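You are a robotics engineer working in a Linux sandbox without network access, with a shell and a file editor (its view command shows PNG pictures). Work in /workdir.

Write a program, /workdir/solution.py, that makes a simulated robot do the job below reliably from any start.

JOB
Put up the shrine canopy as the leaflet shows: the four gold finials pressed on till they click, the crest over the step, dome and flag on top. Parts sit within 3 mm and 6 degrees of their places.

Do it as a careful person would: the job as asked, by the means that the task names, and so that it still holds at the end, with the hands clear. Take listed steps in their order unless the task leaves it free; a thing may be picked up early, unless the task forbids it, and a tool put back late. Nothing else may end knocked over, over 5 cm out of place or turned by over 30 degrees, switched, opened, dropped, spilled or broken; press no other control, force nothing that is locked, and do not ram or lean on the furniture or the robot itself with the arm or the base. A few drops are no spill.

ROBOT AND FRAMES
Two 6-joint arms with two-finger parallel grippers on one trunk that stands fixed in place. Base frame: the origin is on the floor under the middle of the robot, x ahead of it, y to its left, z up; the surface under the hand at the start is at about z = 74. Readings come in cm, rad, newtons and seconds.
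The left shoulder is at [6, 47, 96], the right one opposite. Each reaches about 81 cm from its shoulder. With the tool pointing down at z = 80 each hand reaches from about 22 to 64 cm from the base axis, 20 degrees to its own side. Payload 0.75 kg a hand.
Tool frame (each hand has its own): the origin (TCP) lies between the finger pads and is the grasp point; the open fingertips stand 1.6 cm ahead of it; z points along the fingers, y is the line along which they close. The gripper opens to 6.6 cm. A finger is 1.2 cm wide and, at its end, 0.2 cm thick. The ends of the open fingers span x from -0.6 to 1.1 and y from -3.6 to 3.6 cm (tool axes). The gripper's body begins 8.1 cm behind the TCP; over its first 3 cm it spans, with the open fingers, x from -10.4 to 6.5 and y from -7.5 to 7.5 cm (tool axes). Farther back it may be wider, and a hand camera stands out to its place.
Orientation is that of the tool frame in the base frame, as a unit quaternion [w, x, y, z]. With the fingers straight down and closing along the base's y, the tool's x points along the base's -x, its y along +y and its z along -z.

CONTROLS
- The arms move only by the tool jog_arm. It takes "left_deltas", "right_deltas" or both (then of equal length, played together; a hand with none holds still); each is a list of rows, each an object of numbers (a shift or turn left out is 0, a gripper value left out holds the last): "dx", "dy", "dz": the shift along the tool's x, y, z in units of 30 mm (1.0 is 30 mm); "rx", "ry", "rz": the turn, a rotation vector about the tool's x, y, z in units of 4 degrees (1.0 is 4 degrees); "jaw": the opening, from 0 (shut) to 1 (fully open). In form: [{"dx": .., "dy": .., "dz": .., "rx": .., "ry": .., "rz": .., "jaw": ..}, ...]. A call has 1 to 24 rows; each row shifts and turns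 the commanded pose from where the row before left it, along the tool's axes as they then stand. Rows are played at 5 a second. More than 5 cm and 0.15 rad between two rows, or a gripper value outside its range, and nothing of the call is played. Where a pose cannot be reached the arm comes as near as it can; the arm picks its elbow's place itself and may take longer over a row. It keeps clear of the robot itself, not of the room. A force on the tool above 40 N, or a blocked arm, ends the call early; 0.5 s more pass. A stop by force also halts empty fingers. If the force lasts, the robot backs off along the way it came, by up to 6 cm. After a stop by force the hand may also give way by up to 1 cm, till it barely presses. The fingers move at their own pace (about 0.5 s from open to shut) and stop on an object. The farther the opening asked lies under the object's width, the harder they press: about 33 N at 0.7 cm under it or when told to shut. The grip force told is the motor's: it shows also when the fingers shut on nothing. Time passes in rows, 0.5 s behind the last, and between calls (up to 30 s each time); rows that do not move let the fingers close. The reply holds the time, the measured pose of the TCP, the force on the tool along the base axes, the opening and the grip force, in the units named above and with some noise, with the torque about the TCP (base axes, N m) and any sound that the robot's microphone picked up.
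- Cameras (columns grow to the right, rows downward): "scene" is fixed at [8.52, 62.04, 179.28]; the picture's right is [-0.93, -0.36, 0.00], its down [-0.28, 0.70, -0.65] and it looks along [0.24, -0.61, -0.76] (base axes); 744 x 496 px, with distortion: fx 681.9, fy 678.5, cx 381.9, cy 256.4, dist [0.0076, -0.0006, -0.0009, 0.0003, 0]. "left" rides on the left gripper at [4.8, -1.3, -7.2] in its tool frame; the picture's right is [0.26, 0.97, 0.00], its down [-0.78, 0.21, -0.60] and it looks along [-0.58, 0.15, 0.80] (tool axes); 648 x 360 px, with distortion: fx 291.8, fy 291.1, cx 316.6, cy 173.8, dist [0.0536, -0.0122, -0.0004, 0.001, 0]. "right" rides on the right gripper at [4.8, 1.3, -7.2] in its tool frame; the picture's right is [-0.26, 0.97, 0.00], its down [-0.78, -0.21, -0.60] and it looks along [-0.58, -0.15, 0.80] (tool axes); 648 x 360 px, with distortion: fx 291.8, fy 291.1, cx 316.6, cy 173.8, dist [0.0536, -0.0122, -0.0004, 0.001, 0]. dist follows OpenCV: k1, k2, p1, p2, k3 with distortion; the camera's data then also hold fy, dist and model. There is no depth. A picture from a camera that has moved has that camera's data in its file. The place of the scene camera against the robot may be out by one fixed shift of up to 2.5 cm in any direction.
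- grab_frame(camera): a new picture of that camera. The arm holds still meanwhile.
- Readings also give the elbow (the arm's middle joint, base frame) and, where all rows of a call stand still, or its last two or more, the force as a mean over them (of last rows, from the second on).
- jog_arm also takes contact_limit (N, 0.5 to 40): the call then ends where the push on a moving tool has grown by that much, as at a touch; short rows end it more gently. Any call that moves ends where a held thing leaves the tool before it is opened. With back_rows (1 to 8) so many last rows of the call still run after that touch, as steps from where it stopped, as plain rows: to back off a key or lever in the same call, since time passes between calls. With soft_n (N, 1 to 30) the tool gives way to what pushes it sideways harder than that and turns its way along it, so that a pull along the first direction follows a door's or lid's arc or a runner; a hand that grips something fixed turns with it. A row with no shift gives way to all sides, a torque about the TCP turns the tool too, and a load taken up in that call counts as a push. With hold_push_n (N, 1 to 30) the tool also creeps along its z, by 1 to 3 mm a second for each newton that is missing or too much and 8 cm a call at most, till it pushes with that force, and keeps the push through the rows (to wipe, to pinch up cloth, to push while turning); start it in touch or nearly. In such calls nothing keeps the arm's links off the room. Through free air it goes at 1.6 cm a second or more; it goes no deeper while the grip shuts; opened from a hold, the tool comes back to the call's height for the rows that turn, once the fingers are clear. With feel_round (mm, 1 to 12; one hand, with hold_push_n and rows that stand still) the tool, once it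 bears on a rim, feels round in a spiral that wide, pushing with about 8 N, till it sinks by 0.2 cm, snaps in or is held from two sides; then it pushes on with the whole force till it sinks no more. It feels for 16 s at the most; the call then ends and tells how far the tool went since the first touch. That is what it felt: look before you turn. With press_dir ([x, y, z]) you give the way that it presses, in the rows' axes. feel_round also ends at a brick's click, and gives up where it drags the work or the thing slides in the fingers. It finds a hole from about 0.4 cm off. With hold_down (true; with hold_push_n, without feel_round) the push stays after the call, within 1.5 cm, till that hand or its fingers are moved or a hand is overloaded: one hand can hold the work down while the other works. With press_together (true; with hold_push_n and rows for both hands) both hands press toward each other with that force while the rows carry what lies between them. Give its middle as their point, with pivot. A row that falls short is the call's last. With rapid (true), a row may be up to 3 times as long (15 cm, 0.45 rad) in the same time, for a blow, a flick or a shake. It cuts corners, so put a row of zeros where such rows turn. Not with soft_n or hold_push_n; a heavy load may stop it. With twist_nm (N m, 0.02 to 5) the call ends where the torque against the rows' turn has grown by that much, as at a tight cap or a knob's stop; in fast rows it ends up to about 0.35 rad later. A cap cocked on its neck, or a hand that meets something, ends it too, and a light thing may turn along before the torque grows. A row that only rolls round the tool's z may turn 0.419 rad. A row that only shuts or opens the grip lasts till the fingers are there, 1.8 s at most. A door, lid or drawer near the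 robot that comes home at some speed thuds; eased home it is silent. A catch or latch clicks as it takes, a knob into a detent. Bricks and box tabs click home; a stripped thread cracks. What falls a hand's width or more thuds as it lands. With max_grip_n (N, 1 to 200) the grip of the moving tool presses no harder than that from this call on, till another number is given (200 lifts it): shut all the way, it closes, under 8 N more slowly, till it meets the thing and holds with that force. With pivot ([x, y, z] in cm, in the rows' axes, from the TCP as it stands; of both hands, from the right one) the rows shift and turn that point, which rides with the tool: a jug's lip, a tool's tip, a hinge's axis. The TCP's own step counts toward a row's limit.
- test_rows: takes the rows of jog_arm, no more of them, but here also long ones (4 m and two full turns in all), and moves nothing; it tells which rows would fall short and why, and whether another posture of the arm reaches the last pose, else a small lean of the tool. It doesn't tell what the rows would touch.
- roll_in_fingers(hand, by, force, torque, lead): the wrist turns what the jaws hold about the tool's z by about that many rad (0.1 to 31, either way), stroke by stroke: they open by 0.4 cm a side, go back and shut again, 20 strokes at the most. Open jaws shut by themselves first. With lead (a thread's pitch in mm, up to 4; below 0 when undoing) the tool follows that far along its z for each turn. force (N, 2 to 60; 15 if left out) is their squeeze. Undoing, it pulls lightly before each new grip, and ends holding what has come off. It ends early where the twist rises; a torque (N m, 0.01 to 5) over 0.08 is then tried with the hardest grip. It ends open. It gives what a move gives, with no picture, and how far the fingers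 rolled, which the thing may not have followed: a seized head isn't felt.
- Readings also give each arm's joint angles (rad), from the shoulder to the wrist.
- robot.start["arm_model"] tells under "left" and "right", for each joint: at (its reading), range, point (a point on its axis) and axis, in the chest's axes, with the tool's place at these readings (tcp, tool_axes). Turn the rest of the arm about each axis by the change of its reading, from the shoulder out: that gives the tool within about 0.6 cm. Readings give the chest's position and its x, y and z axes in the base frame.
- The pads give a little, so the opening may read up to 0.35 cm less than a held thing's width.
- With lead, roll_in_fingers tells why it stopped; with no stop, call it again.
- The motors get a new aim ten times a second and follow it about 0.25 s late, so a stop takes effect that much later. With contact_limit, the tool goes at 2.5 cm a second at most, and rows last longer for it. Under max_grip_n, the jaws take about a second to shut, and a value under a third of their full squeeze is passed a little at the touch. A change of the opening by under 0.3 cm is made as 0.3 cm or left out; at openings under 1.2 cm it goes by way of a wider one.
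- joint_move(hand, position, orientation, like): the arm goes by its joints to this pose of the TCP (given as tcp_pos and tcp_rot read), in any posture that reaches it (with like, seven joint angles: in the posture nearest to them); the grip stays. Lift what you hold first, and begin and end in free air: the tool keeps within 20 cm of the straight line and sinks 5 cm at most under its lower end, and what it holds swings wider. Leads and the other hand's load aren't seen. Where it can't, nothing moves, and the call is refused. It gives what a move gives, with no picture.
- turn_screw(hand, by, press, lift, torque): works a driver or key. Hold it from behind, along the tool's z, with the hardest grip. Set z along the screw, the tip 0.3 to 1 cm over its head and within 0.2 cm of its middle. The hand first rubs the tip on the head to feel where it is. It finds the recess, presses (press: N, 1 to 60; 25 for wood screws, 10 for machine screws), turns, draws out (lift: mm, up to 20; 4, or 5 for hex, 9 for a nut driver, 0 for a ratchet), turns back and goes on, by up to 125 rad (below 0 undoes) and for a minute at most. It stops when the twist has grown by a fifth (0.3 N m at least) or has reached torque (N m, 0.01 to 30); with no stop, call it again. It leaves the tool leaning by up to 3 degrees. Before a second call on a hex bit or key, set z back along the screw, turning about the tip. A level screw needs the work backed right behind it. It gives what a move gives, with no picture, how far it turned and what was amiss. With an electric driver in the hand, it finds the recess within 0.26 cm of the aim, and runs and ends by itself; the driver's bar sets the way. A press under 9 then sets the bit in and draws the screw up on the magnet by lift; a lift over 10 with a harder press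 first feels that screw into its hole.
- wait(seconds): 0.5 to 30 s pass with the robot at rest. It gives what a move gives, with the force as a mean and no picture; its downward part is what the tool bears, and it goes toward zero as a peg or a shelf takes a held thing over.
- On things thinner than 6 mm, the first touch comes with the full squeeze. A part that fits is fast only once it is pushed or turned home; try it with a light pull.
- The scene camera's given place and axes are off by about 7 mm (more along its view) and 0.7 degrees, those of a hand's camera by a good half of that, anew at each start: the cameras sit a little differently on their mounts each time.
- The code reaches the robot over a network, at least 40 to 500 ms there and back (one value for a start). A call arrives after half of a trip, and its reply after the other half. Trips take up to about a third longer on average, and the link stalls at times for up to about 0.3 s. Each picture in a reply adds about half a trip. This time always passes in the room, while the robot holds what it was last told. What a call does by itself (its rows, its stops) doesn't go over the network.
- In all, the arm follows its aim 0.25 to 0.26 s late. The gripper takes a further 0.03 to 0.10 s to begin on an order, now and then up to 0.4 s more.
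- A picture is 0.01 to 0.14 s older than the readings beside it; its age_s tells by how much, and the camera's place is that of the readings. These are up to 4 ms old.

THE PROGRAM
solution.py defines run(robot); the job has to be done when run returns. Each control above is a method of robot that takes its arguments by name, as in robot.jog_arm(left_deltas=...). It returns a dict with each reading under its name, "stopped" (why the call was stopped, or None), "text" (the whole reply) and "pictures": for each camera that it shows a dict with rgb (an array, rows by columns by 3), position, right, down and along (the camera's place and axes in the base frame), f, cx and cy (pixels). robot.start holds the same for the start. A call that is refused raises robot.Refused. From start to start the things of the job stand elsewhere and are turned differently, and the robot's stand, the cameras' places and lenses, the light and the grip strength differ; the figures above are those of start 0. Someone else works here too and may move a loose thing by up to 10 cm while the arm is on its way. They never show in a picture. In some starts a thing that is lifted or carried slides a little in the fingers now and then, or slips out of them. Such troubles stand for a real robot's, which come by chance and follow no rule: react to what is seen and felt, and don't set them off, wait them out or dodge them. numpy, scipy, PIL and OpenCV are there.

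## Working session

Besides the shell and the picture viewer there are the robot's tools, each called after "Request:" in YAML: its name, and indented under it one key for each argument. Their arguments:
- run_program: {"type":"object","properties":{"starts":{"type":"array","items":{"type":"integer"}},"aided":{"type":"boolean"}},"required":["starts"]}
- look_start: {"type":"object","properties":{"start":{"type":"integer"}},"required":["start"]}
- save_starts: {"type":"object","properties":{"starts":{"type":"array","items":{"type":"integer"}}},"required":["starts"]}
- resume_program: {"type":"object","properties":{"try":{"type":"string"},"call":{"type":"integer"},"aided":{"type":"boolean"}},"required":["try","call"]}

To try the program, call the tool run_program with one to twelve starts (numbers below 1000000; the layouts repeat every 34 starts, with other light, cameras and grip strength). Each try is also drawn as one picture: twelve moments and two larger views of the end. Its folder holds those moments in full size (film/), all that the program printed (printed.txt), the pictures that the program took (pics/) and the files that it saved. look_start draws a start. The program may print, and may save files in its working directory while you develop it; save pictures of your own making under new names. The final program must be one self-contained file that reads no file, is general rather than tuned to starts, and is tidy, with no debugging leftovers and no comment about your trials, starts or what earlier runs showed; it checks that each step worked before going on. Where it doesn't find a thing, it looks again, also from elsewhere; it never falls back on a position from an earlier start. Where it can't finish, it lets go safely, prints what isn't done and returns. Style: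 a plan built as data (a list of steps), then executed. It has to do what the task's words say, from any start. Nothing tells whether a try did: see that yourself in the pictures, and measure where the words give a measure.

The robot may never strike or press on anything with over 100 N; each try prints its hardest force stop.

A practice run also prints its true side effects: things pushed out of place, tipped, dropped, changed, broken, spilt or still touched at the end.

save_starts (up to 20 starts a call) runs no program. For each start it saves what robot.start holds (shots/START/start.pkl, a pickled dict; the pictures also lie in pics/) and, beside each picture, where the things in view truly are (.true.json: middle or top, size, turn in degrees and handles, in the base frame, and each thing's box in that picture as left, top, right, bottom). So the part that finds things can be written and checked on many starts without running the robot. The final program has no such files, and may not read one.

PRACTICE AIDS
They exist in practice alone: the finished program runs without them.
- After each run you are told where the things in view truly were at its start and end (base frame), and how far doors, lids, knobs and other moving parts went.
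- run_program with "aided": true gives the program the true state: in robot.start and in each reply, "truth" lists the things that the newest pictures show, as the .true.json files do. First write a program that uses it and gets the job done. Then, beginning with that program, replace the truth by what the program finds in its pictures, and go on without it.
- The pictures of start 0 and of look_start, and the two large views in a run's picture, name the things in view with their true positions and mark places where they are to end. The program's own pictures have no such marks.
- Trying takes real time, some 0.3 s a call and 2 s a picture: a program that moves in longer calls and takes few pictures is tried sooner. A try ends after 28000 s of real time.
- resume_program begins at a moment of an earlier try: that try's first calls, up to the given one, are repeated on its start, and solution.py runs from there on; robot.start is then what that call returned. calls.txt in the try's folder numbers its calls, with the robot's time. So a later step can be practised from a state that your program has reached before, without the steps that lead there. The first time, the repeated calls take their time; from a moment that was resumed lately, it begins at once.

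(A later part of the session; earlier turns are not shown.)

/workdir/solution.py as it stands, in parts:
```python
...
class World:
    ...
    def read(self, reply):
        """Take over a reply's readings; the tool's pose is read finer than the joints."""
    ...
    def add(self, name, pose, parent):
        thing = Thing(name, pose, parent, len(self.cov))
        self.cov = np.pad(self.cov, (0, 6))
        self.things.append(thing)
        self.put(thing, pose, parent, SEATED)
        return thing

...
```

Request:
run_program:
  starts: [120,138,139,108,109,110,111,112,113,114]
  aided: true

```text
start 120: the program ran to its end; ended at 1309 s after 933 calls; force stops 0; side effects: none; picture: runs/044_start120/film.png
truly, at the start (base frame, cm): canopy plinth middle [43.3, 2.9, 75.4], turned -87.0 degrees; pillar middle [45.9, 40.9, 82.4], turned -87.0 degrees; pillar middle [46.3, 35.3, 82.4], turned -87.0 degrees; pillar middle [46.6, 29.7, 82.4], turned -87.0 degrees; pillar middle [46.9, 24.1, 82.4], turned -87.0 degrees; back screen middle [53.4, 32.9, 80.7], turned -87.0 degrees; side railing middle [38.6, 38.0, 77.2], turned -87.0 degrees; side railing middle [39.3, 26.1, 77.2], turned -87.0 degrees; canopy roof middle [50.1, -27.0, 77.7], turned -87.0 degrees; dome middle [33.7, -11.9, 77.1], turned -87.0 degrees; saffron flag middle [56.1, -9.7, 74.4], turned 81.0 degrees; crest middle [35.9, -34.3, 77.6], turned -87.0 degrees; gold finial middle [31.5, 40.0, 77.7], turned -87.0 degrees; gold finial middle [31.8, 34.4, 77.7], turned -87.0 degrees; gold finial middle [32.1, 28.9, 77.7], turned -87.0 degrees; gold finial middle [32.4, 23.3, 77.7], turned -87.0 degrees
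truly, at the end (base frame, cm): canopy plinth middle [32.6, -0.1, 75.4], turned -90.0 degrees; pillar middle [27.6, -7.6, 83.2], turned -129.0 degrees; pillar middle [27.5, 7.2, 83.2], turned -134.0 degrees; pillar middle [39.5, -7.5, 83.2], turned -149.0 degrees; back screen middle [39.4, -0.1, 81.5], turned -90.0 degrees; side railing middle [33.6, -7.5, 78.0], turned -179.0 degrees; canopy roof middle [33.5, -0.3, 90.7], turned -89.0 degrees; dome middle [33.5, -0.3, 94.3], turned -51.0 degrees; saffron flag middle [33.5, -1.7, 99.4], turned -90.0 degrees; crest middle [26.6, -0.4, 91.6], turned -89.0 degrees; gold finial middle [39.5, -7.5, 91.7], turned 61.0 degrees; gold finial middle [39.3, 7.3, 91.7], turned -119.0 degrees; gold finial middle [27.5, 7.2, 91.7], turned -120.0 degrees; gold finial middle [27.6, -7.7, 91.7], turned -165.0 degrees; pillar board middle [42.4, 32.3, 75.3], turned -87.0 degrees; roof board middle [45.0, -27.3, 75.0], turned -88.0 degrees
get the dome out of the way: the dome does not sit in its place
The shrine canopy is up.

start 138: the program ran to its end; ended at 1759 s after 1147 calls; force stops 0; side effects: none; picture: runs/044_start138/film.png
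truly, at the start (base frame, cm): canopy plinth middle [50.5, -2.7, 75.4], turned -93.0 degrees; pillar middle [56.8, 34.5, 82.4], turned -92.0 degrees; pillar middle [56.5, 28.9, 82.4], turned -92.0 degrees; pillar middle [56.3, 23.3, 82.4], turned -92.0 degrees; pillar middle [56.1, 17.7, 82.4], turned -92.0 degrees; back screen middle [63.4, 25.8, 80.7], turned -92.0 degrees; side railing middle [49.2, 32.4, 77.2], turned -92.0 degrees; side railing middle [48.7, 20.5, 77.2], turned -92.0 degrees; canopy roof middle [58.5, -33.1, 77.7], turned -98.0 degrees; dome middle [31.9, -24.7, 76.5], turned -171.0 degrees; saffron flag middle [34.3, -11.2, 74.4], turned -55.0 degrees; crest middle [43.2, -37.6, 77.6], turned -98.0 degrees; gold finial middle [42.3, 35.1, 77.7], turned -92.0 degrees; gold finial middle [42.1, 29.6, 77.7], turned -92.0 degrees; gold finial middle [41.8, 24.0, 77.7], turned -92.0 degrees; gold finial middle [41.6, 18.4, 77.7], turned -92.0 degrees
truly, at the end (base frame, cm): canopy plinth middle [41.1, 0.6, 75.4], turned -90.0 degrees; pillar middle [36.1, -6.8, 83.2], turned -132.0 degrees; pillar middle [36.1, 8.0, 83.2], turned -120.0 degrees; pillar middle [47.9, -6.9, 83.2], turned -135.0 degrees; back screen middle [47.9, 0.6, 81.5], turned -90.0 degrees; side railing middle [41.9, -6.8, 78.0], turned 0.0 degrees; canopy roof middle [42.0, 0.5, 90.7], turned -90.0 degrees; dome middle [42.0, 0.5, 94.3], turned -11.0 degrees; saffron flag middle [42.0, -0.9, 99.5], turned -89.0 degrees; crest middle [35.1, 0.4, 91.6], turned -90.0 degrees; gold finial middle [47.9, -6.9, 91.7], turned 45.0 degrees; gold finial middle [36.1, -6.8, 91.7], turned 75.0 degrees; gold finial middle [36.1, 7.9, 91.7], turned -105.0 degrees
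back screen: the screen is not where it was
flag: the flag is not where it was
The shrine canopy is up.

start 139: the program ran to its end; ended at 1435 s after 1074 calls; force stops 1, the hardest at 40 N; side effects: none; picture: runs/044_start139/film.png
truly, at the start (base frame, cm): canopy plinth middle [56.3, -21.6, 75.4], turned -80.0 degrees; pillar middle [55.8, 17.8, 82.4], turned -87.0 degrees; pillar middle [56.0, 12.3, 82.4], turned -87.0 degrees; pillar middle [56.3, 6.7, 82.4], turned -87.0 degrees; pillar middle [56.6, 1.1, 82.4], turned -87.0 degrees; back screen middle [63.2, 9.8, 80.7], turned -87.0 degrees; side railing middle [48.4, 15.1, 77.2], turned -87.0 degrees; side railing middle [49.0, 3.1, 77.2], turned -87.0 degrees; canopy roof middle [57.5, -49.1, 77.7], turned -90.0 degrees; dome middle [35.0, -44.7, 77.1], turned -135.0 degrees; saffron flag middle [39.7, -12.7, 74.4], turned 99.0 degrees; crest middle [43.1, -55.7, 77.6], turned -90.0 degrees; gold finial middle [41.3, 17.1, 77.7], turned -87.0 degrees; gold finial middle [41.6, 11.5, 77.7], turned -87.0 degrees; gold finial middle [41.9, 5.9, 77.7], turned -87.0 degrees; gold finial middle [42.1, 0.3, 77.7], turned -87.0 degrees
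truly, at the end (base frame, cm): canopy plinth middle [40.9, -16.8, 75.4], turned -94.0 degrees; pillar middle [35.5, -23.8, 83.2], turned 56.0 degrees; pillar middle [36.4, -9.0, 83.2], turned -109.0 degrees; pillar middle [47.2, -24.5, 83.2], turned -19.0 degrees; back screen middle [47.7, -17.3, 81.5], turned -94.0 degrees; side railing middle [41.4, -24.2, 78.0], turned 176.0 degrees; side railing middle [42.3, -9.5, 78.0], turned 176.0 degrees; canopy roof middle [41.8, -16.7, 90.7], turned -94.0 degrees; dome middle [41.8, -16.7, 94.3], turned -99.0 degrees; saffron flag middle [41.6, -18.1, 99.4], turned -96.0 degrees; crest middle [35.1, -16.2, 91.6], turned -94.0 degrees; gold finial middle [36.4, -9.0, 91.7], turned 161.0 degrees; gold finial middle [48.2, -9.8, 91.7], turned 176.0 degrees; gold finial middle [47.2, -24.5, 91.7], turned -96.0 degrees; gold finial middle [35.5, -23.8, 91.7], turned 146.0 degrees; roof board middle [52.5, -49.1, 75.0], turned -90.0 degrees
front right pillar: stopped (right hand): the force on the tool passed its limit at 40 N (the readings are from after the stop); the commanded pose is now the measured one
The shrine canopy is up.

start 108: the program ran to its end; ended at 1410 s after 1019 calls; force stops 0; side effects: none; picture: runs/044_start108/film.png
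truly, at the start (base frame, cm): canopy plinth middle [51.2, 2.8, 75.4], turned -90.0 degrees; pillar middle [51.4, 38.6, 82.4], turned -92.0 degrees; pillar middle [51.2, 33.0, 82.4], turned -92.0 degrees; pillar middle [51.0, 27.4, 82.4], turned -92.0 degrees; pillar middle [50.8, 21.8, 82.4], turned -92.0 degrees; back screen middle [58.1, 29.9, 80.7], turned -92.0 degrees; side railing middle [43.8, 36.5, 77.2], turned -92.0 degrees; side railing middle [43.4, 24.5, 77.2], turned -92.0 degrees; canopy roof middle [53.1, -26.5, 77.7], turned -90.0 degrees; dome middle [41.2, -6.3, 76.5], turned -100.0 degrees; saffron flag middle [32.3, 12.2, 74.4], turned 55.0 degrees; crest middle [38.7, -33.3, 77.6], turned -90.0 degrees; gold finial middle [36.9, 39.1, 77.7], turned -92.0 degrees; gold finial middle [36.7, 33.6, 77.7], turned -92.0 degrees; gold finial middle [36.5, 28.0, 77.7], turned -92.0 degrees; gold finial middle [36.3, 22.4, 77.7], turned -92.0 degrees
truly, at the end (base frame, cm): canopy plinth middle [35.8, 0.2, 75.4], turned -89.0 degrees; pillar middle [30.9, -7.4, 83.2], turned -169.0 degrees; pillar middle [30.6, 7.4, 83.2], turned -135.0 degrees; pillar middle [42.7, -7.2, 83.2], turned -149.0 degrees; back screen middle [42.6, 0.3, 81.5], turned -89.0 degrees; side railing middle [36.6, 7.5, 78.0], turned 1.0 degrees; side railing middle [36.8, -7.2, 78.0], turned -179.0 degrees; canopy roof middle [36.6, 0.1, 90.7], turned -89.0 degrees; dome middle [36.6, 0.0, 94.3], turned -128.0 degrees; saffron flag middle [36.6, -1.4, 99.4], turned -89.0 degrees; crest middle [29.8, -0.1, 91.6], turned -89.0 degrees; gold finial middle [42.5, 7.6, 91.7], turned -118.0 degrees; gold finial middle [30.6, 7.4, 91.7], turned -134.0 degrees; gold finial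 middle [42.7, -7.2, 91.7], turned 136.0 degrees; gold finial middle [30.9, -7.4, 91.7], turned -164.0 degrees; pillar board middle [47.1, 30.4, 75.3], turned -92.0 degrees
The shrine canopy is up.

start 109: the program ran to its end; ended at 1813 s after 1190 calls; force stops 0; side effects: none; picture: runs/044_start109/film.png
truly, at the start (base frame, cm): canopy plinth middle [54.5, -20.3, 75.4], turned -91.0 degrees; pillar middle [56.6, 12.9, 82.4], turned -89.0 degrees; pillar middle [56.7, 7.3, 82.4], turned -89.0 degrees; pillar middle [56.8, 1.7, 82.4], turned -89.0 degrees; pillar middle [56.9, -3.9, 82.4], turned -89.0 degrees; back screen middle [63.8, 4.6, 80.7], turned -89.0 degrees; side railing middle [49.2, 10.3, 77.2], turned -89.0 degrees; side railing middle [49.4, -1.7, 77.2], turned -89.0 degrees; canopy roof middle [57.7, -52.9, 77.7], turned -85.0 degrees; dome middle [39.8, -24.3, 77.1], turned 150.0 degrees; saffron flag middle [36.9, -61.8, 74.4], turned -40.0 degrees; crest middle [43.9, -60.9, 77.6], turned -85.0 degrees; gold finial middle [42.1, 12.6, 77.7], turned -89.0 degrees; gold finial middle [42.2, 7.0, 77.7], turned -89.0 degrees; gold finial middle [42.3, 1.4, 77.7], turned -89.0 degrees; gold finial middle [42.5, -4.2, 77.7], turned -89.0 degrees
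truly, at the end (base frame, cm): canopy plinth middle [40.4, -20.1, 75.4], turned -92.0 degrees; pillar middle [35.7, -12.5, 83.2], turned -114.0 degrees; pillar middle [35.3, -27.4, 83.2], turned -77.0 degrees; pillar middle [47.1, -27.6, 83.2], turned -77.0 degrees; back screen middle [47.2, -20.3, 81.5], turned -92.0 degrees; side railing middle [41.6, -12.7, 78.0], turned 178.0 degrees; side railing middle [41.2, -27.5, 78.0], turned 179.0 degrees; canopy roof middle [41.4, -20.1, 90.7], turned -92.0 degrees; dome middle [41.3, -20.1, 94.3], turned -112.0 degrees; saffron flag middle [41.3, -21.4, 99.4], turned -91.0 degrees; crest middle [34.6, -19.8, 91.6], turned -93.0 degrees; gold finial middle [35.7, -12.5, 91.7], turned 135.0 degrees; gold finial middle [47.5, -12.9, 91.7], turned -106.0 degrees; gold finial middle [35.3, -27.4, 91.7], turned -107.0 degrees; gold finial middle [47.1, -27.6, 91.7], turned -108.0 degrees; roof board middle [52.7, -53.4, 75.0], turned -85.0 degrees
dome: stopped in row 5 (right hand): the held thing left the tool; the commanded pose is now the measured one
flag: no free way for the right arm
The shrine canopy is up.

start 110: the program ran to its end; ended at 1530 s after 1074 calls; force stops 0; side effects: none; picture: runs/044_start110/film.png
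truly, at the start (base frame, cm): canopy plinth middle [56.0, -8.6, 75.4], turned -88.0 degrees; pillar middle [56.6, 26.7, 82.4], turned -96.0 degrees; pillar middle [56.1, 21.1, 82.4], turned -96.0 degrees; pillar middle [55.5, 15.6, 82.4], turned -96.0 degrees; pillar middle [54.9, 10.0, 82.4], turned -96.0 degrees; back screen middle [62.7, 17.7, 80.7], turned -96.0 degrees; side railing middle [48.9, 25.1, 77.2], turned -96.0 degrees; side railing middle [47.7, 13.1, 77.2], turned -96.0 degrees; canopy roof middle [55.8, -37.9, 77.7], turned -93.0 degrees; dome middle [35.7, -7.8, 77.1], turned -102.0 degrees; saffron flag middle [39.6, -19.6, 74.4], turned 109.0 degrees; crest middle [41.1, -43.9, 77.6], turned -93.0 degrees; gold finial middle [42.2, 28.2, 77.7], turned -96.0 degrees; gold finial middle [41.6, 22.6, 77.7], turned -96.0 degrees; gold finial middle [41.1, 17.0, 77.7], turned -96.0 degrees; gold finial middle [40.5, 11.4, 77.7], turned -96.0 degrees
truly, at the end (base frame, cm): canopy plinth middle [39.7, -4.4, 75.4], turned -91.0 degrees; pillar middle [34.6, -11.8, 83.2], turned -134.0 degrees; pillar middle [34.8, 3.0, 83.2], turned -119.0 degrees; pillar middle [46.4, -11.9, 83.2], turned -149.0 degrees; back screen middle [46.5, -4.6, 81.5], turned -91.0 degrees; side railing middle [40.5, -11.8, 78.0], turned 179.0 degrees; canopy roof middle [40.6, -4.4, 90.7], turned -90.0 degrees; dome middle [40.6, -4.5, 94.3], turned -112.0 degrees; saffron flag middle [40.6, -5.9, 99.4], turned -89.0 degrees; crest middle [33.8, -4.4, 91.6], turned -91.0 degrees; gold finial middle [46.4, -11.9, 91.7], turned 30.0 degrees; gold finial middle [46.6, 2.8, 91.7], turned -105.0 degrees; gold finial middle [34.6, -11.8, 91.7], turned -44.0 degrees;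 roof board middle [50.7, -37.7, 75.0], turned -93.0 degrees
flag: the flag does not sit in its place
The shrine canopy is up.

start 111: the program ran to its end; ended at 1414 s after 1044 calls; force stops 0; side effects: none; picture: runs/044_start111/film.png
truly, at the start (base frame, cm): canopy plinth middle [48.9, -11.8, 75.4], turned -99.0 degrees; pillar middle [52.2, 28.6, 82.4], turned -87.0 degrees; pillar middle [52.4, 23.0, 82.4], turned -87.0 degrees; pillar middle [52.7, 17.4, 82.4], turned -87.0 degrees; pillar middle [53.0, 11.8, 82.4], turned -87.0 degrees; back screen middle [59.6, 20.6, 80.7], turned -87.0 degrees; side railing middle [44.8, 25.8, 77.2], turned -87.0 degrees; side railing middle [45.4, 13.8, 77.2], turned -87.0 degrees; canopy roof middle [53.9, -39.1, 77.7], turned -97.0 degrees; dome middle [32.1, -17.4, 77.1], turned -125.0 degrees; saffron flag middle [34.6, -4.1, 74.4], turned 10.0 degrees; crest middle [38.6, -43.8, 77.6], turned -97.0 degrees; gold finial middle [37.7, 27.8, 77.7], turned -87.0 degrees; gold finial middle [38.0, 22.2, 77.7], turned -87.0 degrees; gold finial middle [38.3, 16.6, 77.7], turned -87.0 degrees; gold finial middle [38.5, 11.1, 77.7], turned -87.0 degrees
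truly, at the end (base frame, cm): canopy plinth middle [36.9, -3.9, 75.4], turned -91.0 degrees; pillar middle [31.8, -11.2, 83.2], turned -133.0 degrees; pillar middle [43.5, -11.4, 83.2], turned -165.0 degrees; back screen middle [43.7, -4.0, 81.5], turned -91.0 degrees; side railing middle [37.7, -11.3, 78.0], turned 179.0 degrees; canopy roof middle [37.7, -4.0, 90.7], turned -91.0 degrees; dome middle [37.6, -4.0, 94.3], turned -54.0 degrees; saffron flag middle [37.6, -5.4, 99.4], turned -91.0 degrees; crest middle [30.9, -3.9, 91.6], turned -91.0 degrees; gold finial middle [43.5, -11.4, 91.7], turned 60.0 degrees; gold finial middle [32.0, 3.6, 91.7], turned -120.0 degrees; gold finial middle [43.8, 3.4, 91.7], turned -61.0 degrees; gold finial middle [31.8, -11.2, 91.7], turned -45.0 degrees; roof board middle [48.9, -38.5, 75.0], turned -97.0 degrees
The shrine canopy is up.

start 112: the program ran to its end; ended at 1689 s after 1054 calls; force stops 0; side effects: none; picture: runs/044_start112/film.png
truly, at the start (base frame, cm): canopy plinth middle [57.5, 1.5, 75.4], turned -102.0 degrees; pillar middle [61.1, 40.4, 82.4], turned -87.0 degrees; pillar middle [61.4, 34.8, 82.4], turned -87.0 degrees; pillar middle [61.7, 29.2, 82.4], turned -87.0 degrees; pillar middle [61.9, 23.6, 82.4], turned -87.0 degrees; back screen middle [68.5, 32.3, 80.7], turned -87.0 degrees; side railing middle [53.8, 37.6, 77.2], turned -87.0 degrees; side railing middle [54.3, 25.6, 77.2], turned -87.0 degrees; canopy roof middle [62.0, -26.5, 77.7], turned -90.0 degrees; dome middle [43.1, -49.2, 77.1], turned -109.0 degrees; saffron flag middle [42.6, 0.5, 74.4], turned -22.0 degrees; crest middle [47.5, -33.1, 77.6], turned -90.0 degrees; gold finial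 middle [46.7, 39.7, 77.7], turned -87.0 degrees; gold finial middle [46.9, 34.1, 77.7], turned -87.0 degrees; gold finial middle [47.2, 28.5, 77.7], turned -87.0 degrees; gold finial middle [47.4, 22.9, 77.7], turned -87.0 degrees
truly, at the end (base frame, cm): canopy plinth middle [45.1, 0.1, 75.4], turned -89.0 degrees; pillar middle [40.2, -7.4, 83.2], turned -134.0 degrees; pillar middle [39.9, 7.4, 83.2], turned -122.0 degrees; pillar middle [52.0, -7.1, 83.2], turned -165.0 degrees; back screen middle [51.9, 0.2, 81.5], turned -89.0 degrees; side railing middle [46.1, -7.3, 78.0], turned -178.0 degrees; canopy roof middle [46.0, 0.2, 90.7], turned -89.0 degrees; dome middle [45.9, 0.2, 94.3], turned 33.0 degrees; saffron flag middle [45.9, -1.2, 99.4], turned -90.0 degrees; crest middle [39.2, 0.1, 91.6], turned -90.0 degrees; gold finial middle [52.0, -7.2, 91.7], turned 47.0 degrees; gold finial middle [40.2, -7.4, 91.7], turned 121.0 degrees; gold finial middle [39.9, 7.4, 91.7], turned -105.0 degrees; gold finial middle [51.8, 7.6, 91.7], turned -89.0 degrees
The shrine canopy is up.

start 113: the program ran to its end; ended at 1707 s after 989 calls; force stops 0; side effects: none; picture: runs/044_start113/film.png
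truly, at the start (base frame, cm): canopy plinth middle [49.7, -5.8, 75.4], turned -68.0 degrees; pillar middle [53.6, 33.3, 82.4], turned -100.0 degrees; pillar middle [52.7, 27.8, 82.4], turned -100.0 degrees; pillar middle [51.8, 22.3, 82.4], turned -100.0 degrees; pillar middle [50.8, 16.7, 82.4], turned -100.0 degrees; back screen middle [59.1, 23.9, 80.7], turned -100.0 degrees; side railing middle [45.8, 32.2, 77.2], turned -100.0 degrees; side railing middle [43.8, 20.4, 77.2], turned -100.0 degrees; canopy roof middle [53.7, -33.1, 77.7], turned -94.0 degrees; dome middle [32.3, -11.1, 77.1], turned 174.0 degrees; saffron flag middle [28.0, -24.7, 74.4], turned 92.0 degrees; crest middle [38.7, -38.7, 77.6], turned -94.0 degrees; gold finial middle [39.3, 35.7, 77.7], turned -100.0 degrees; gold finial middle [38.4, 30.2, 77.7], turned -100.0 degrees; gold finial middle [37.5, 24.7, 77.7], turned -100.0 degrees; gold finial middle [36.5, 19.2, 77.7], turned -100.0 degrees
truly, at the end (base frame, cm): canopy plinth middle [36.4, 0.4, 75.4], turned -91.0 degrees; pillar middle [31.4, -7.0, 83.2], turned -152.0 degrees; pillar middle [43.1, -7.1, 83.2], turned -148.0 degrees; pillar middle [43.2, 7.7, 83.2], turned -133.0 degrees; back screen middle [43.2, 0.4, 81.5], turned -91.0 degrees; side railing middle [37.4, 7.8, 78.0], turned 180.0 degrees; canopy roof middle [37.3, 0.3, 90.7], turned -90.0 degrees; dome middle [37.2, 0.3, 94.3], turned 174.0 degrees; saffron flag middle [37.2, -1.0, 99.4], turned -89.0 degrees; crest middle [30.4, 0.3, 91.6], turned -91.0 degrees; gold finial middle [43.1, -7.1, 91.7], turned -30.0 degrees; gold finial middle [43.2, 7.7, 91.7], turned -150.0 degrees; gold finial middle [31.4, -7.0, 91.7], turned -150.0 degrees;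 roof board middle [48.6, -32.8, 75.0], turned -94.0 degrees
crest: the right arm cannot follow a straight line there
The shrine canopy is up.

start 114: the program ran to its end; ended at 1581 s after 1221 calls; force stops 0; side effects: none; picture: runs/044_start114/film.png
truly, at the start (base frame, cm): canopy plinth middle [57.5, -18.3, 75.4], turned -103.0 degrees; pillar middle [62.2, 17.3, 82.4], turned -99.0 degrees; pillar middle [61.3, 11.8, 82.4], turned -99.0 degrees; pillar middle [60.4, 6.2, 82.4], turned -99.0 degrees; pillar middle [59.5, 0.7, 82.4], turned -99.0 degrees; back screen middle [67.8, 7.9, 80.7], turned -99.0 degrees; side railing middle [54.5, 16.1, 77.2], turned -99.0 degrees; side railing middle [52.5, 4.3, 77.2], turned -99.0 degrees; canopy roof middle [63.3, -47.1, 77.7], turned -88.0 degrees; dome middle [40.4, -25.4, 77.1], turned 162.0 degrees; saffron flag middle [38.6, -52.7, 74.4], turned 32.0 degrees; crest middle [49.0, -54.1, 77.6], turned -88.0 degrees; gold finial middle [47.9, 19.6, 77.7], turned -99.0 degrees; gold finial middle [47.0, 14.1, 77.7], turned -99.0 degrees; gold finial middle [46.1, 8.6, 77.7], turned -99.0 degrees; gold finial middle [45.2, 3.0, 77.7], turned -99.0 degrees
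truly, at the end (base frame, cm): canopy plinth middle [45.8, -13.0, 75.4], turned -90.0 degrees; pillar middle [40.8, -20.4, 83.2], turned 163.0 degrees; pillar middle [40.9, -5.6, 83.2], turned -121.0 degrees; pillar middle [52.6, -5.6, 83.2], turned -135.0 degrees; back screen middle [52.6, -13.0, 81.5], turned -90.0 degrees; side railing middle [46.7, -5.6, 78.0], turned 0.0 degrees; side railing middle [46.8, -20.4, 78.0], turned -180.0 degrees; canopy roof middle [46.8, -12.9, 90.7], turned -90.0 degrees; dome middle [46.8, -12.8, 94.3], turned 170.0 degrees; saffron flag middle [46.8, -14.2, 99.4], turned -89.0 degrees; crest middle [40.0, -12.8, 91.6], turned -90.0 degrees; gold finial middle [40.8, -20.4, 91.7], turned -45.0 degrees; gold finial middle [52.6, -5.6, 91.7], turned -16.0 degrees; gold finial middle [52.7, -20.3, 91.7], turned -135.0 degrees; gold finial middle [40.9, -5.6, 91.7], turned -75.0 degrees
The shrine canopy is up.
```

```bash
cd /workdir && cp -r src tmp/src_044 && python3 dev/sum.py 044 | cut -c1-220 | tail -40; bash dev/final.sh; wc solution.py; awk 'length>120' solution.py | wc -l; python3 - <<'E'
import ast,re,collections
s=open('solution.py').read()
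t=ast.parse(s)
names=set()
for n in ast.walk(t):
    if isinstance(n,(ast.FunctionDef,ast.ClassDef)): names.add(n.name)
    if isinstance(n,ast.Name) and isinstance(n.ctx,ast.Store): names.add(n.id)
    if isinstance(n,ast.Attribute) and isinstance(n.ctx,ast.Store): names.add(n.attr)
    if isinstance(n,ast.alias): names.add((n.asname or n.name).split('.')[-1])
for n in sorted(names):
    c=len(re.findall(r'\b'+re.escape(n)+r'\b',s))
    if c<2: print('unused',n)
# unused locals / args
for f in ast.walk(t):
    if isinstance(f,ast.FunctionDef):
        st={n.id for n in ast.walk(f) if isinstance(n,ast.Name) and isinstance(n.ctx,ast.Store)}|{a.arg for a in f.args.args}
        ld={n.id for n in ast.walk(f) if isinstance(n,ast.Name) and isinstance(n.ctx,ast.Load)}
        u=st-ld-{'_','self'}
        if u: print(f.name,u)
E
cat src/00_head.py src/10_maths.py src/20_shapes.py
```

```text
## 044_start108 1019 END t 1409.5 cpu 212 bad,flagyaw (['flag[ 0.3 -0.1  0. ]'], 0.0)
## 044_start109 1190 END t 1813.2 cpu 238 bad,flagyaw ([], 1.0)
    985 TEXT jog_arm stopped in row 5 (right hand): the held thing left the tool; the commanded pose is now the measured one @ dome
    985 stopped in row 5 (right hand): the held thing left the tool; the commanded pose is now the measured one | fetch take new pick lift new glide play call @ dome
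   1096 no free way for the right arm | fetch new hand_over reach_for travel path @ flag
## 044_start110 1074 END t 1530.1 cpu 256 bad,flagyaw ([], 2.0)
    995 the flag does not sit in its place | new seat @ flag
## 044_start111 1044 END t 1414.3 cpu 203 bad,flagyaw ([], 0.0)
## 044_start112 1054 END t 1689.0 cpu 188 bad,flagyaw ([], -1.0)
## 044_start113 989 END t 1706.3 cpu 197 bad,flagyaw ([], 2.0)
    808 the right arm cannot follow a straight line there | new seat run approach glide new glide @ crest
## 044_start114 1221 END t 1580.8 cpu 238 bad,flagyaw ([], 1.0)
## 044_start120 933 END t 1309.1 cpu 208 bad,flagyaw (['crest[ 0.3 -0.1  0. ]'], 0.0)
    124 the dome does not sit in its place | clear_way stow_dome bring new seat @ get the dome out of the way
## 044_start138 1147 END t 1758.5 cpu 224 bad,flagyaw ([], 1.0)
    230 the screen is not where it was | new seat run lower measure _ins insist @ back screen
   1037 TEXT wait heard: thud, thud @ flag
   1039 TEXT jog_arm stopped in row 1 (right hand): the held thing left the tool; the commanded pose is now the measured one @ flag
   1043 the flag is not where it was | fetch new hand_over reach_for _ins insist @ flag
## 044_start139 1074 END t 1435.3 cpu 193 bad,flagyaw ([], -2.0)
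    514 TEXT joint_move stopped (right hand): the force on the tool passed its limit at 40 N (the readings are from after the stop); the commanded pose is now the measured o @ front right pillar
    514 stopped (right hand): the force on the tool passed its limit at 40 N (the readings are from after the stop); the commanded pose is now the measured one | fetch new h @ front right pillar
  2552  15525 127767 solution.py
0
"""Put up the shrine canopy with two arms and their hand cameras.

The program keeps a model of the table: every part as a few convex pieces, and a
Kalman filter over their poses and the errors of both arms, fed by the edges in each
picture. Grasps, hand-overs and paths are planned in that model. The job itself is the
list PLAN at the end of the file. Lengths are in cm, angles in rad unless noted.
"""
from collections import Counter
from contextlib import suppress
from dataclasses import dataclass
from functools import cache
from itertools import product

import cv2
import numpy as np
from numpy.linalg import inv, norm
from scipy.sparse.csgraph import dijkstra
from scipy.spatial.transform import Rotation

cv2.setNumThreads(1)
RNG = np.random.default_rng(0)
DEG = np.pi / 180
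TABLE = 74.0
HANDS = ("left", "right")
OTHER = {"left": "right", "right": "left"}


class Trouble(Exception):
    """A step did not go as planned; it may be tried again."""


class NoWay(Trouble):
    """No grasp or path was found."""


class Astray(Trouble):
    """A thing is not where the model has it."""

    def __init__(self, thing):
        super().__init__(f"the {thing.name} is not where it was")
        self.thing = thing


# ---------------------------------------------------------------- poses and kinematics

def turn(axis, angle):
    """Pose(s) turned about a coordinate axis (0, 1, 2 for x, y, z)."""
    angle = np.asarray(angle, float)
    i, j = (axis + 1) % 3, (axis + 2) % 3
    pose = np.tile(np.eye(4), angle.shape + (1, 1))
    pose[..., i, i] = pose[..., j, j] = np.cos(angle)
    pose[..., j, i] = np.sin(angle)
    pose[..., i, j] = -np.sin(angle)
    return pose


def shift(x, y=None, z=None):
    """Pose(s) shifted by a vector, or by three coordinates."""
    vector = np.asarray(x, float) if y is None else np.stack(np.broadcast_arrays(x, y, z), -1)
    pose = np.tile(np.eye(4), vector.shape[:-1] + (1, 1))
    pose[..., :3, 3] = vector
    return pose


def from_twist(twist):
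    pose = shift(twist[:3])
    pose[:3, :3] = Rotation.from_rotvec(twist[3:]).as_matrix()
    return pose


def to_twist(pose):
    return np.r_[pose[:3, 3], Rotation.from_matrix(pose[:3, :3]).as_rotvec()]


def apply(pose, points):
    """Points (n, 3) moved by a pose, or by each of a stack of poses."""
    return np.asarray(points) @ pose[..., :3, :3].swapaxes(-1, -2) + pose[..., None, :3, 3]


def adjoint(pose):
    """Maps a twist in the pose's own frame to the same twist in the outer frame."""
    rot, out = pose[:3, :3], np.zeros((6, 6))
    out[:3, :3] = out[3:, 3:] = rot
    out[:3, 3:] = np.cross(pose[:3, 3], rot.T).T
    return out


def unit(vector):
    return vector / (norm(vector, axis=-1, keepdims=True) + 1e-12)


def wrap(angle):
    return (angle + np.pi) % (2 * np.pi) - np.pi


def heading(vector):
    return np.arctan2(vector[..., 1], vector[..., 0])


def lean_of(pose):
    return np.arccos(np.clip(pose[..., 2, 2], -1, 1))


def between(start, goal, share):
    """The pose a share of the way from one to another."""
    return start @ from_twist(share * to_twist(inv(start) @ goal))


def apart_by(start, goal):
    """How far the rim of a board moves between two poses."""
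    twist = to_twist(inv(start) @ goal)
    return norm(twist[:2]) + 10 * abs(twist[5])


SHOULDER = {"left": np.array([6.0, 47.0, 96.0]), "right": np.array([6.0, -47.0, 96.0])}
MIRROR = {"left": np.array([-1, 1, 1, -1, 1, -1]), "right": np.ones(6)}
JOINT_AXES = (2, 1, 1, 2, 1, 2)
UPPER_ARM, FOREARM, HAND_LENGTH = np.array([5.955, 0.0, 30.0]), 30.0, 19.974
JOINT_LOW = np.array([-3.05, -1.81, 0.2, -3.05, -1.83, -3.05])
JOINT_HIGH = np.array([3.05, 1.22, 3.1, 3.05, 2.19, 3.05])


def links(hand, joints):
    """Frames of the six joints, and last that of the tool, for joint angles (..., 6)."""
    joints = np.asarray(joints) * MIRROR[hand]
    steps = (SHOULDER[hand], (0, 0, 0), UPPER_ARM, (0, 0, FOREARM), (0, 0, 0), (0, 0, 0))
    frames, frame = [], np.eye(4)
    for k, (step, axis) in enumerate(zip(steps, JOINT_AXES)):
        frame = frame @ shift(step) @ turn(axis, joints[..., k])
        frames.append(frame)
    return frames + [frame @ shift(0, 0, HAND_LENGTH)]


def forward(hand, joints):
    return links(hand, joints)[-1]


def jacobian(hand, joints):
    """Twist of the tool, in its own frame, for each joint's turn."""
    frames = links(hand, joints)
    back = inv(frames[-1])
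    columns = [adjoint(back @ frame)[:, 3 + axis] for frame, axis in zip(frames, JOINT_AXES)]
    return np.array(columns).T * MIRROR[hand]


def inverse(hand, tool, flip=False):
    """Joint angles (elbow up) for tool poses, and the reach that is left to the wrist."""
    wrist = tool[..., :3, 3] - HAND_LENGTH * tool[..., :3, 2] - SHOULDER[hand]
    upper, crook = norm(UPPER_ARM), np.arctan2(UPPER_ARM[0], UPPER_ARM[2])
    span = norm(wrist, axis=-1)
    bend = np.arccos(np.clip((span ** 2 - upper ** 2 - FOREARM ** 2) / (2 * upper * FOREARM), -1, 1))
    waist = heading(wrist)
    pitch = (np.arctan2(norm(wrist[..., :2], axis=-1), wrist[..., 2]) - crook
             - np.arctan2(FOREARM * np.sin(bend), upper + FOREARM * np.cos(bend)))
    rest = turn(1, -pitch - bend - crook) @ turn(2, -waist) @ tool
    roll, nod = heading(rest[..., :3, 2]), lean_of(rest)
    spin = np.arctan2(rest[..., 2, 1], -rest[..., 2, 0])
    half = np.where(flip, np.pi, 0.0)
    joints = [waist, pitch, bend + crook, wrap(roll + half), np.where(flip, -nod, nod), wrap(spin + half)]
    return np.stack(joints, -1) * MIRROR[hand], upper + FOREARM - span


# ---------------------------------------------------------------- shapes of the things

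ANY, RED, ORANGE, YELLOW, GOLD, GREEN, BLUE, WOOD, WHITE, DARK, ROBOT, SHINY, GLARE = range(13)
SIDES = 20


@dataclass
class Piece:
    """A convex piece between two polygons.

    Its kind tells which edges show: all ("flat"), rims and outline ("round"), only the
    upper polygon ("print", which has no bulk) or none ("blank").
    """
    lower: np.ndarray
    upper: np.ndarray
    colour: int
    kind: str = "flat"

    def hull(self):
        """The two polygons, with a cone widened to a cylinder."""
        if self.kind != "round":
            return self.lower, self.upper
        radius = max(self.lower[0, 0], self.upper[0, 0])
        return ring(radius, self.lower[0, 2]), ring(radius, self.upper[0, 2])


def ring(radius, z, x=0.0, y=0.0):
    angle = np.arange(SIDES) * 2 * np.pi / SIDES
    return np.c_[x + 1.005 * radius * np.cos(angle), y + 1.005 * radius * np.sin(angle), np.full(SIDES, z)]


def square(x0, x1, y0, y1, z):
    return np.array([(x0, y0, z), (x1, y0, z), (x1, y1, z), (x0, y1, z)], float)


def box(x0, x1, y0, y1, z0, z1, colour, kind="flat"):
    return [Piece(square(x0, x1, y0, y1, z0), square(x0, x1, y0, y1, z1), colour, kind)]


def lathe(start, *steps):
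    """Turned body from a start (radius, z) and steps (radius, z, colour)."""
    points = [start] + [step[:2] for step in steps]
    return [Piece(ring(*a), ring(*b), step[2], "round")
            for a, b, step in zip(points, points[1:], steps) if b[1] > a[1]]


def plate(outline, colour, half=0.3, kind="flat"):
    """Upright plate with a convex outline of (x, z) points."""
    faces = [np.array([(x, y, z) for x, z in outline], float) for y in (half, -half)]
    return [Piece(*faces, colour, kind)]


def mirrored(half):
    return list(half) + [(-x, z) for x, z in reversed(half) if x]


def spot(x, y, z, radius, colour=DARK):
    return [Piece(ring(radius, z, x, y), ring(radius, z + 0.004, x, y), colour, "print")]


def slot(x, y, z, length, width):
    return box(x - length / 2, x + length / 2, y - width / 2, y + width / 2, z, z + 0.004, DARK, "print")


def moved(pieces, pose):
    return [Piece(apply(pose, p.lower), apply(pose, p.upper), p.colour, p.kind) for p in pieces]


def planes_of(a, b):
    """Outward normals and offsets of the sides, then of the two ends, padded to one length."""
    caps = [np.cross(c, np.roll(c, -1, 0)).sum(0) for c in (a, b)]
    normals = unit(np.vstack([np.cross(np.roll(a + b, -1, 0) - a - b, b - a), caps]))
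    anchors = np.vstack([a, a[0], b[0]])
    normals *= np.sign(((anchors - (a + b).mean(0) / 2) * normals).sum(1))[:, None]
    return np.c_[normals, (normals * anchors).sum(1)][np.minimum(np.arange(SIDES + 2), len(a) + 1)]


def ball_round(points):
    middle = (points.min(0) + points.max(0)) / 2
    return np.r_[middle, norm(points - middle, axis=1).max()]


class Shape:
    """Pieces made ready for ray casts, distance tests and edge tracking."""

    def __init__(self, pieces):
        self.pieces = pieces
        self.corners = np.vstack([np.vstack([p.lower, p.upper]) for p in pieces])
        self.colours = np.array([p.colour for p in pieces])
        self.solid = np.array([p.kind != "print" for p in pieces])
        self.planes = np.array([planes_of(p.lower, p.upper) for p in pieces])
        self.hulls = np.array([planes_of(*p.hull()) for p in pieces])
        self.balls = np.array([ball_round(np.vstack(p.hull())) for p in pieces])
        self.middle, self.radius = ball_round(self.corners)[:3], ball_round(self.corners)[3]
        marks, spacing = [np.zeros((0, 9))], min(0.4, self.radius / 14)
        for k, piece in enumerate(pieces):
            a, b, n = piece.lower, piece.upper, len(piece.lower)
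            along_a, along_b = np.roll(a, -1, 0) - a, np.roll(b, -1, 0) - b
            edges = [(b[i], along_b[i], i, n + 1, 0) for i in range(n) if piece.kind != "blank"]
            if piece.kind in ("flat", "round"):
                edges += [(a[i], along_a[i], i, n, 0) for i in range(n)]
                edges += [(a[i], b[i] - a[i], i, (i - 1) % n, piece.kind == "round") for i in range(n)]
            for start, along, one, two, smooth in edges:
                count = int(np.clip(norm(along) / spacing, 1, 30))
                points = start + np.outer((np.arange(count) + 0.5) / count, along)
                rest = [*unit(along), k * (SIDES + 2) + one, k * (SIDES + 2) + two, smooth]
                marks.append(np.c_[points, np.tile(rest, (count, 1))])
        marks = np.vstack(marks)
        self.points, self.tangents = marks[:, :3], marks[:, 3:6]
        self.faces, self.smooth = marks[:, 6:8].astype(int), marks[:, 8] > 0


# Parts have their origin where they seat, x to the right, y to the back and z up.
CORNERS = [(-7.4, 5.9), (7.4, 5.9), (-7.4, -5.9), (7.4, -5.9)]
TRAY_TOP, PLINTH_TOP, PILLAR_TOP, ROOF_TOP, HUB_TOP, DOME_TOP = 2.0, 2.8, 12.2, 1.0, 3.4, 5.0
DOME_HOLE = (-8, -9.5)
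SUN = [Piece(ring(3.9, 0.3), ring(3.9, 0.304), ANY, "blank")] + spot(0, 0, 0.305, 0.48, RED)

SHAPES = {name: Shape(pieces) for name, pieces in {
    "plinth": box(-9.5, 9.5, -8, 8, 0, PLINTH_TOP - 0.01, ANY)
    + box(-9.5, 9.5, -8, 8, PLINTH_TOP - 0.01, PLINTH_TOP, RED)
    + box(-3.5, 3.5, -9.8, -8, 0, 1.4, YELLOW)
    + [p for x, y in CORNERS for p in spot(x, y, PLINTH_TOP, 0.64)]
    + slot(0, 5.9, PLINTH_TOP, 10.08, 0.68)
    + slot(-7.4, 0, PLINTH_TOP, 0.68, 6.48) + slot(7.4, 0, PLINTH_TOP, 0.68, 6.48)
    + [Piece(ring(3.2, PLINTH_TOP), ring(3.2, PLINTH_TOP + 0.004), ANY, "blank")],
    "roof": box(-9.5, 9.5, -8, 8, 0, ROOF_TOP - 0.01, ANY)
    + box(-9.5, 9.5, -8, 8, ROOF_TOP - 0.01, ROOF_TOP, RED)
    + lathe((3.4, ROOF_TOP), (3.4, 1.13, GREEN), (2.6, 1.52, GREEN), (2.6, HUB_TOP, YELLOW))
    + [p for x, y in CORNERS for p in spot(x, y, ROOF_TOP, 0.44)]
    + slot(0, -6.8, ROOF_TOP, 4.08, 0.68) + spot(0, 0, HUB_TOP, 0.84),
    "screen": plate(mirrored([(6, 0)] + [(6 * np.cos(a), 8.2 + 2.6 * np.sin(a))
                                         for a in np.arange(5) * 18 * DEG] + [(0, 10.8)]), BLUE)
    + plate(mirrored([(5, -1.4), (5, 0)]), BLUE)
    + [p for tilt in (90, -90) for p in moved(SUN, shift(0, 0, 5.4) @ turn(0, tilt * DEG))],
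    "railing": plate(mirrored([(4.4, 2.66), (4.4, 3.8)]), WHITE) + plate(mirrored([(4.4, 0), (4.4, 0.74)]), WHITE)
    + plate(mirrored([(3.2, -1.4), (3.2, 0)]), WHITE)
    + plate(mirrored([(4.15, 0.74), (4.15, 2.66)]), ANY, 0.25, "blank"),
    "crest": plate(mirrored([(4.2, 0), (4.2, 1.0), (3.2, 2.0), (2.2, 2.1)]), YELLOW)
    + plate(mirrored([(2.2, 2.1), (1.3, 3.3), (0, 4.2)]), YELLOW) + plate(mirrored([(2, -1), (2, 0)]), YELLOW),
    "pillar": lathe((0.45, -1.4), (0.6, -1.25, GREEN), (0.6, 0, GREEN), (1.1, 0, GREEN), (1.1, 1.15, GREEN),
                    (0.8, 1.5, YELLOW), (1.04, 1.8, YELLOW), (1.08, 2.25, RED), (0.78, 3.45, RED),
                    (0.97, 3.68, YELLOW), (0.83, 3.98, YELLOW), (0.83, 9.78, GREEN), (0.99, 10.05, YELLOW),
                    (0.76, 10.4, YELLOW), (0.95, 11.0, RED), (1.1, 11.4, GREEN), (1.1, PILLAR_TOP, GREEN),
                    (0.4, PILLAR_TOP, YELLOW), (0.4, 14.0, YELLOW), (0.2, 14.2, YELLOW)),
    "finial": lathe((0.93, 0), (0.93, 0.24, GOLD), (0.78, 0.5, GOLD), (0.98, 0.8, GOLD), (1.04, 1.8, GOLD),
                    (0.48, 2.29, YELLOW), (0.67, 2.59, GOLD), (0.08, 3.42, YELLOW)),
    "dome": lathe((0.65, -1.2), (0.8, -1.05, YELLOW), (0.8, 0, YELLOW), (2.25, 0, YELLOW), (2.25, 0.28, YELLOW),
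                  (2.64, 0.9, WHITE), (2.78, 1.7, WHITE), (2.57, 2.6, WHITE), (1.99, 3.4, WHITE), (1.19, 4.0, WHITE),
                  (0.75, 4.4, YELLOW), (0.9, 4.75, YELLOW), (0.8, DOME_TOP, YELLOW)) + spot(0, 0, DOME_TOP, 0.29),
    "flag": lathe((0.15, -1.4), (0.25, -1.3, YELLOW), (0.25, 0, YELLOW), (0.61, 0, ORANGE), (0.61, 1.3, ORANGE),
                  (0.22, 1.6, ORANGE), (0.22, 5.39, YELLOW))
    + plate([(0.2, 2.58), (3.3, 2.6), (1.75, 3.67), (0.2, 3.75)], ORANGE, 0.04)
    + plate([(0.2, 3.75), (1.75, 3.67), (2.95, 3.97), (0.2, 5.23)], ORANGE, 0.04),
    "parts tray": box(-12, 12, -14, 14, 0, TRAY_TOP, WOOD),
    "roof tray": box(-12, 12, -14, 14, 0, TRAY_TOP, WOOD)
    + spot(*DOME_HOLE, TRAY_TOP, 0.84) + spot(-2, -9.5, TRAY_TOP, 0.29),
}.items()}

TURNED, PLATES = ("pillar", "finial", "dome"), ("screen", "railing", "crest")

# The things that stand loose on the table, and where the other parts come in the two trays.
KIT = {
    "parts tray": [("screen", 0, 11)] + [("railing", x, -3.5) for x in (-6, 6)]
    + [(name, x, y) for name, y in (("pillar", 4), ("finial", -10.5)) for x in (-8.4, -2.8, 2.8, 8.4)],
    "roof tray": [("roof", 0, 5), ("crest", 6.6, -9.5)],
    "plinth": [], "dome": [], "flag": [],
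}
BOARDS = ("parts tray", "roof tray", "plinth")
SCREEN_SLOT, ROOF_SPOT = (shift(*KIT[tray][0][1:], TRAY_TOP) for tray in BOARDS[:2])

# Room to keep clear of: the leaning leaflet, the finished shrine, and the table before it is known.
BACKDROP = Shape(moved(box(0, 10, -90, 90, 0, 34, ANY, "blank"), turn(1, 28 * DEG)))
SHRINE = Shape(box(-9.5, 9.5, -9.8, 8, 0, 20, ANY, "blank"))
UNKNOWN = Shape(box(20, 80, -80, 60, TABLE, TABLE + 17, ANY, "blank"))

# The gripper in the tool frame; the finger is the one at +y, with the jaws shut.
FINGER = ([Piece(square(-0.6, 0.65, 0, 0.25, 1.6), square(-3.1, 2.3, 0.1, 2.65, -4.5), ROBOT, "blank")]
          + box(-3.1, 2.5, 0.1, 2.65, -7.5, -4.5, ROBOT, "blank"))
FINGERS = [Shape(FINGER), Shape(moved(FINGER, np.diag([1.0, -1.0, 1.0, 1.0])))]
PALM = Shape([p for sides in ((-3.3, 1.8, -7.5, 7.5, -10, -7.5), (-10.4, -3.3, -2.3, 2.3, -14, -9.3),
                              (-3.8, 3.4, -3.2, 3.2, -23, -10), (1.8, 6.5, -2.6, 2.6, -9.3, -6.8))
              for p in box(*sides, ROBOT, "blank")])
ARM = Shape(box(-2.6, 2.6, -2.6, 2.6, -FOREARM, 0, ROBOT, "blank"))


def arm_shapes(frames, gap):
    """Fingers, palm and forearm, placed by the frames of an arm's joints and tool."""
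    tool = frames[-1]
    return [(FINGERS[0], tool @ shift(0, gap / 2, 0)), (FINGERS[1], tool @ shift(0, -gap / 2, 0)), (PALM, tool),
            (ARM, frames[3])]
```

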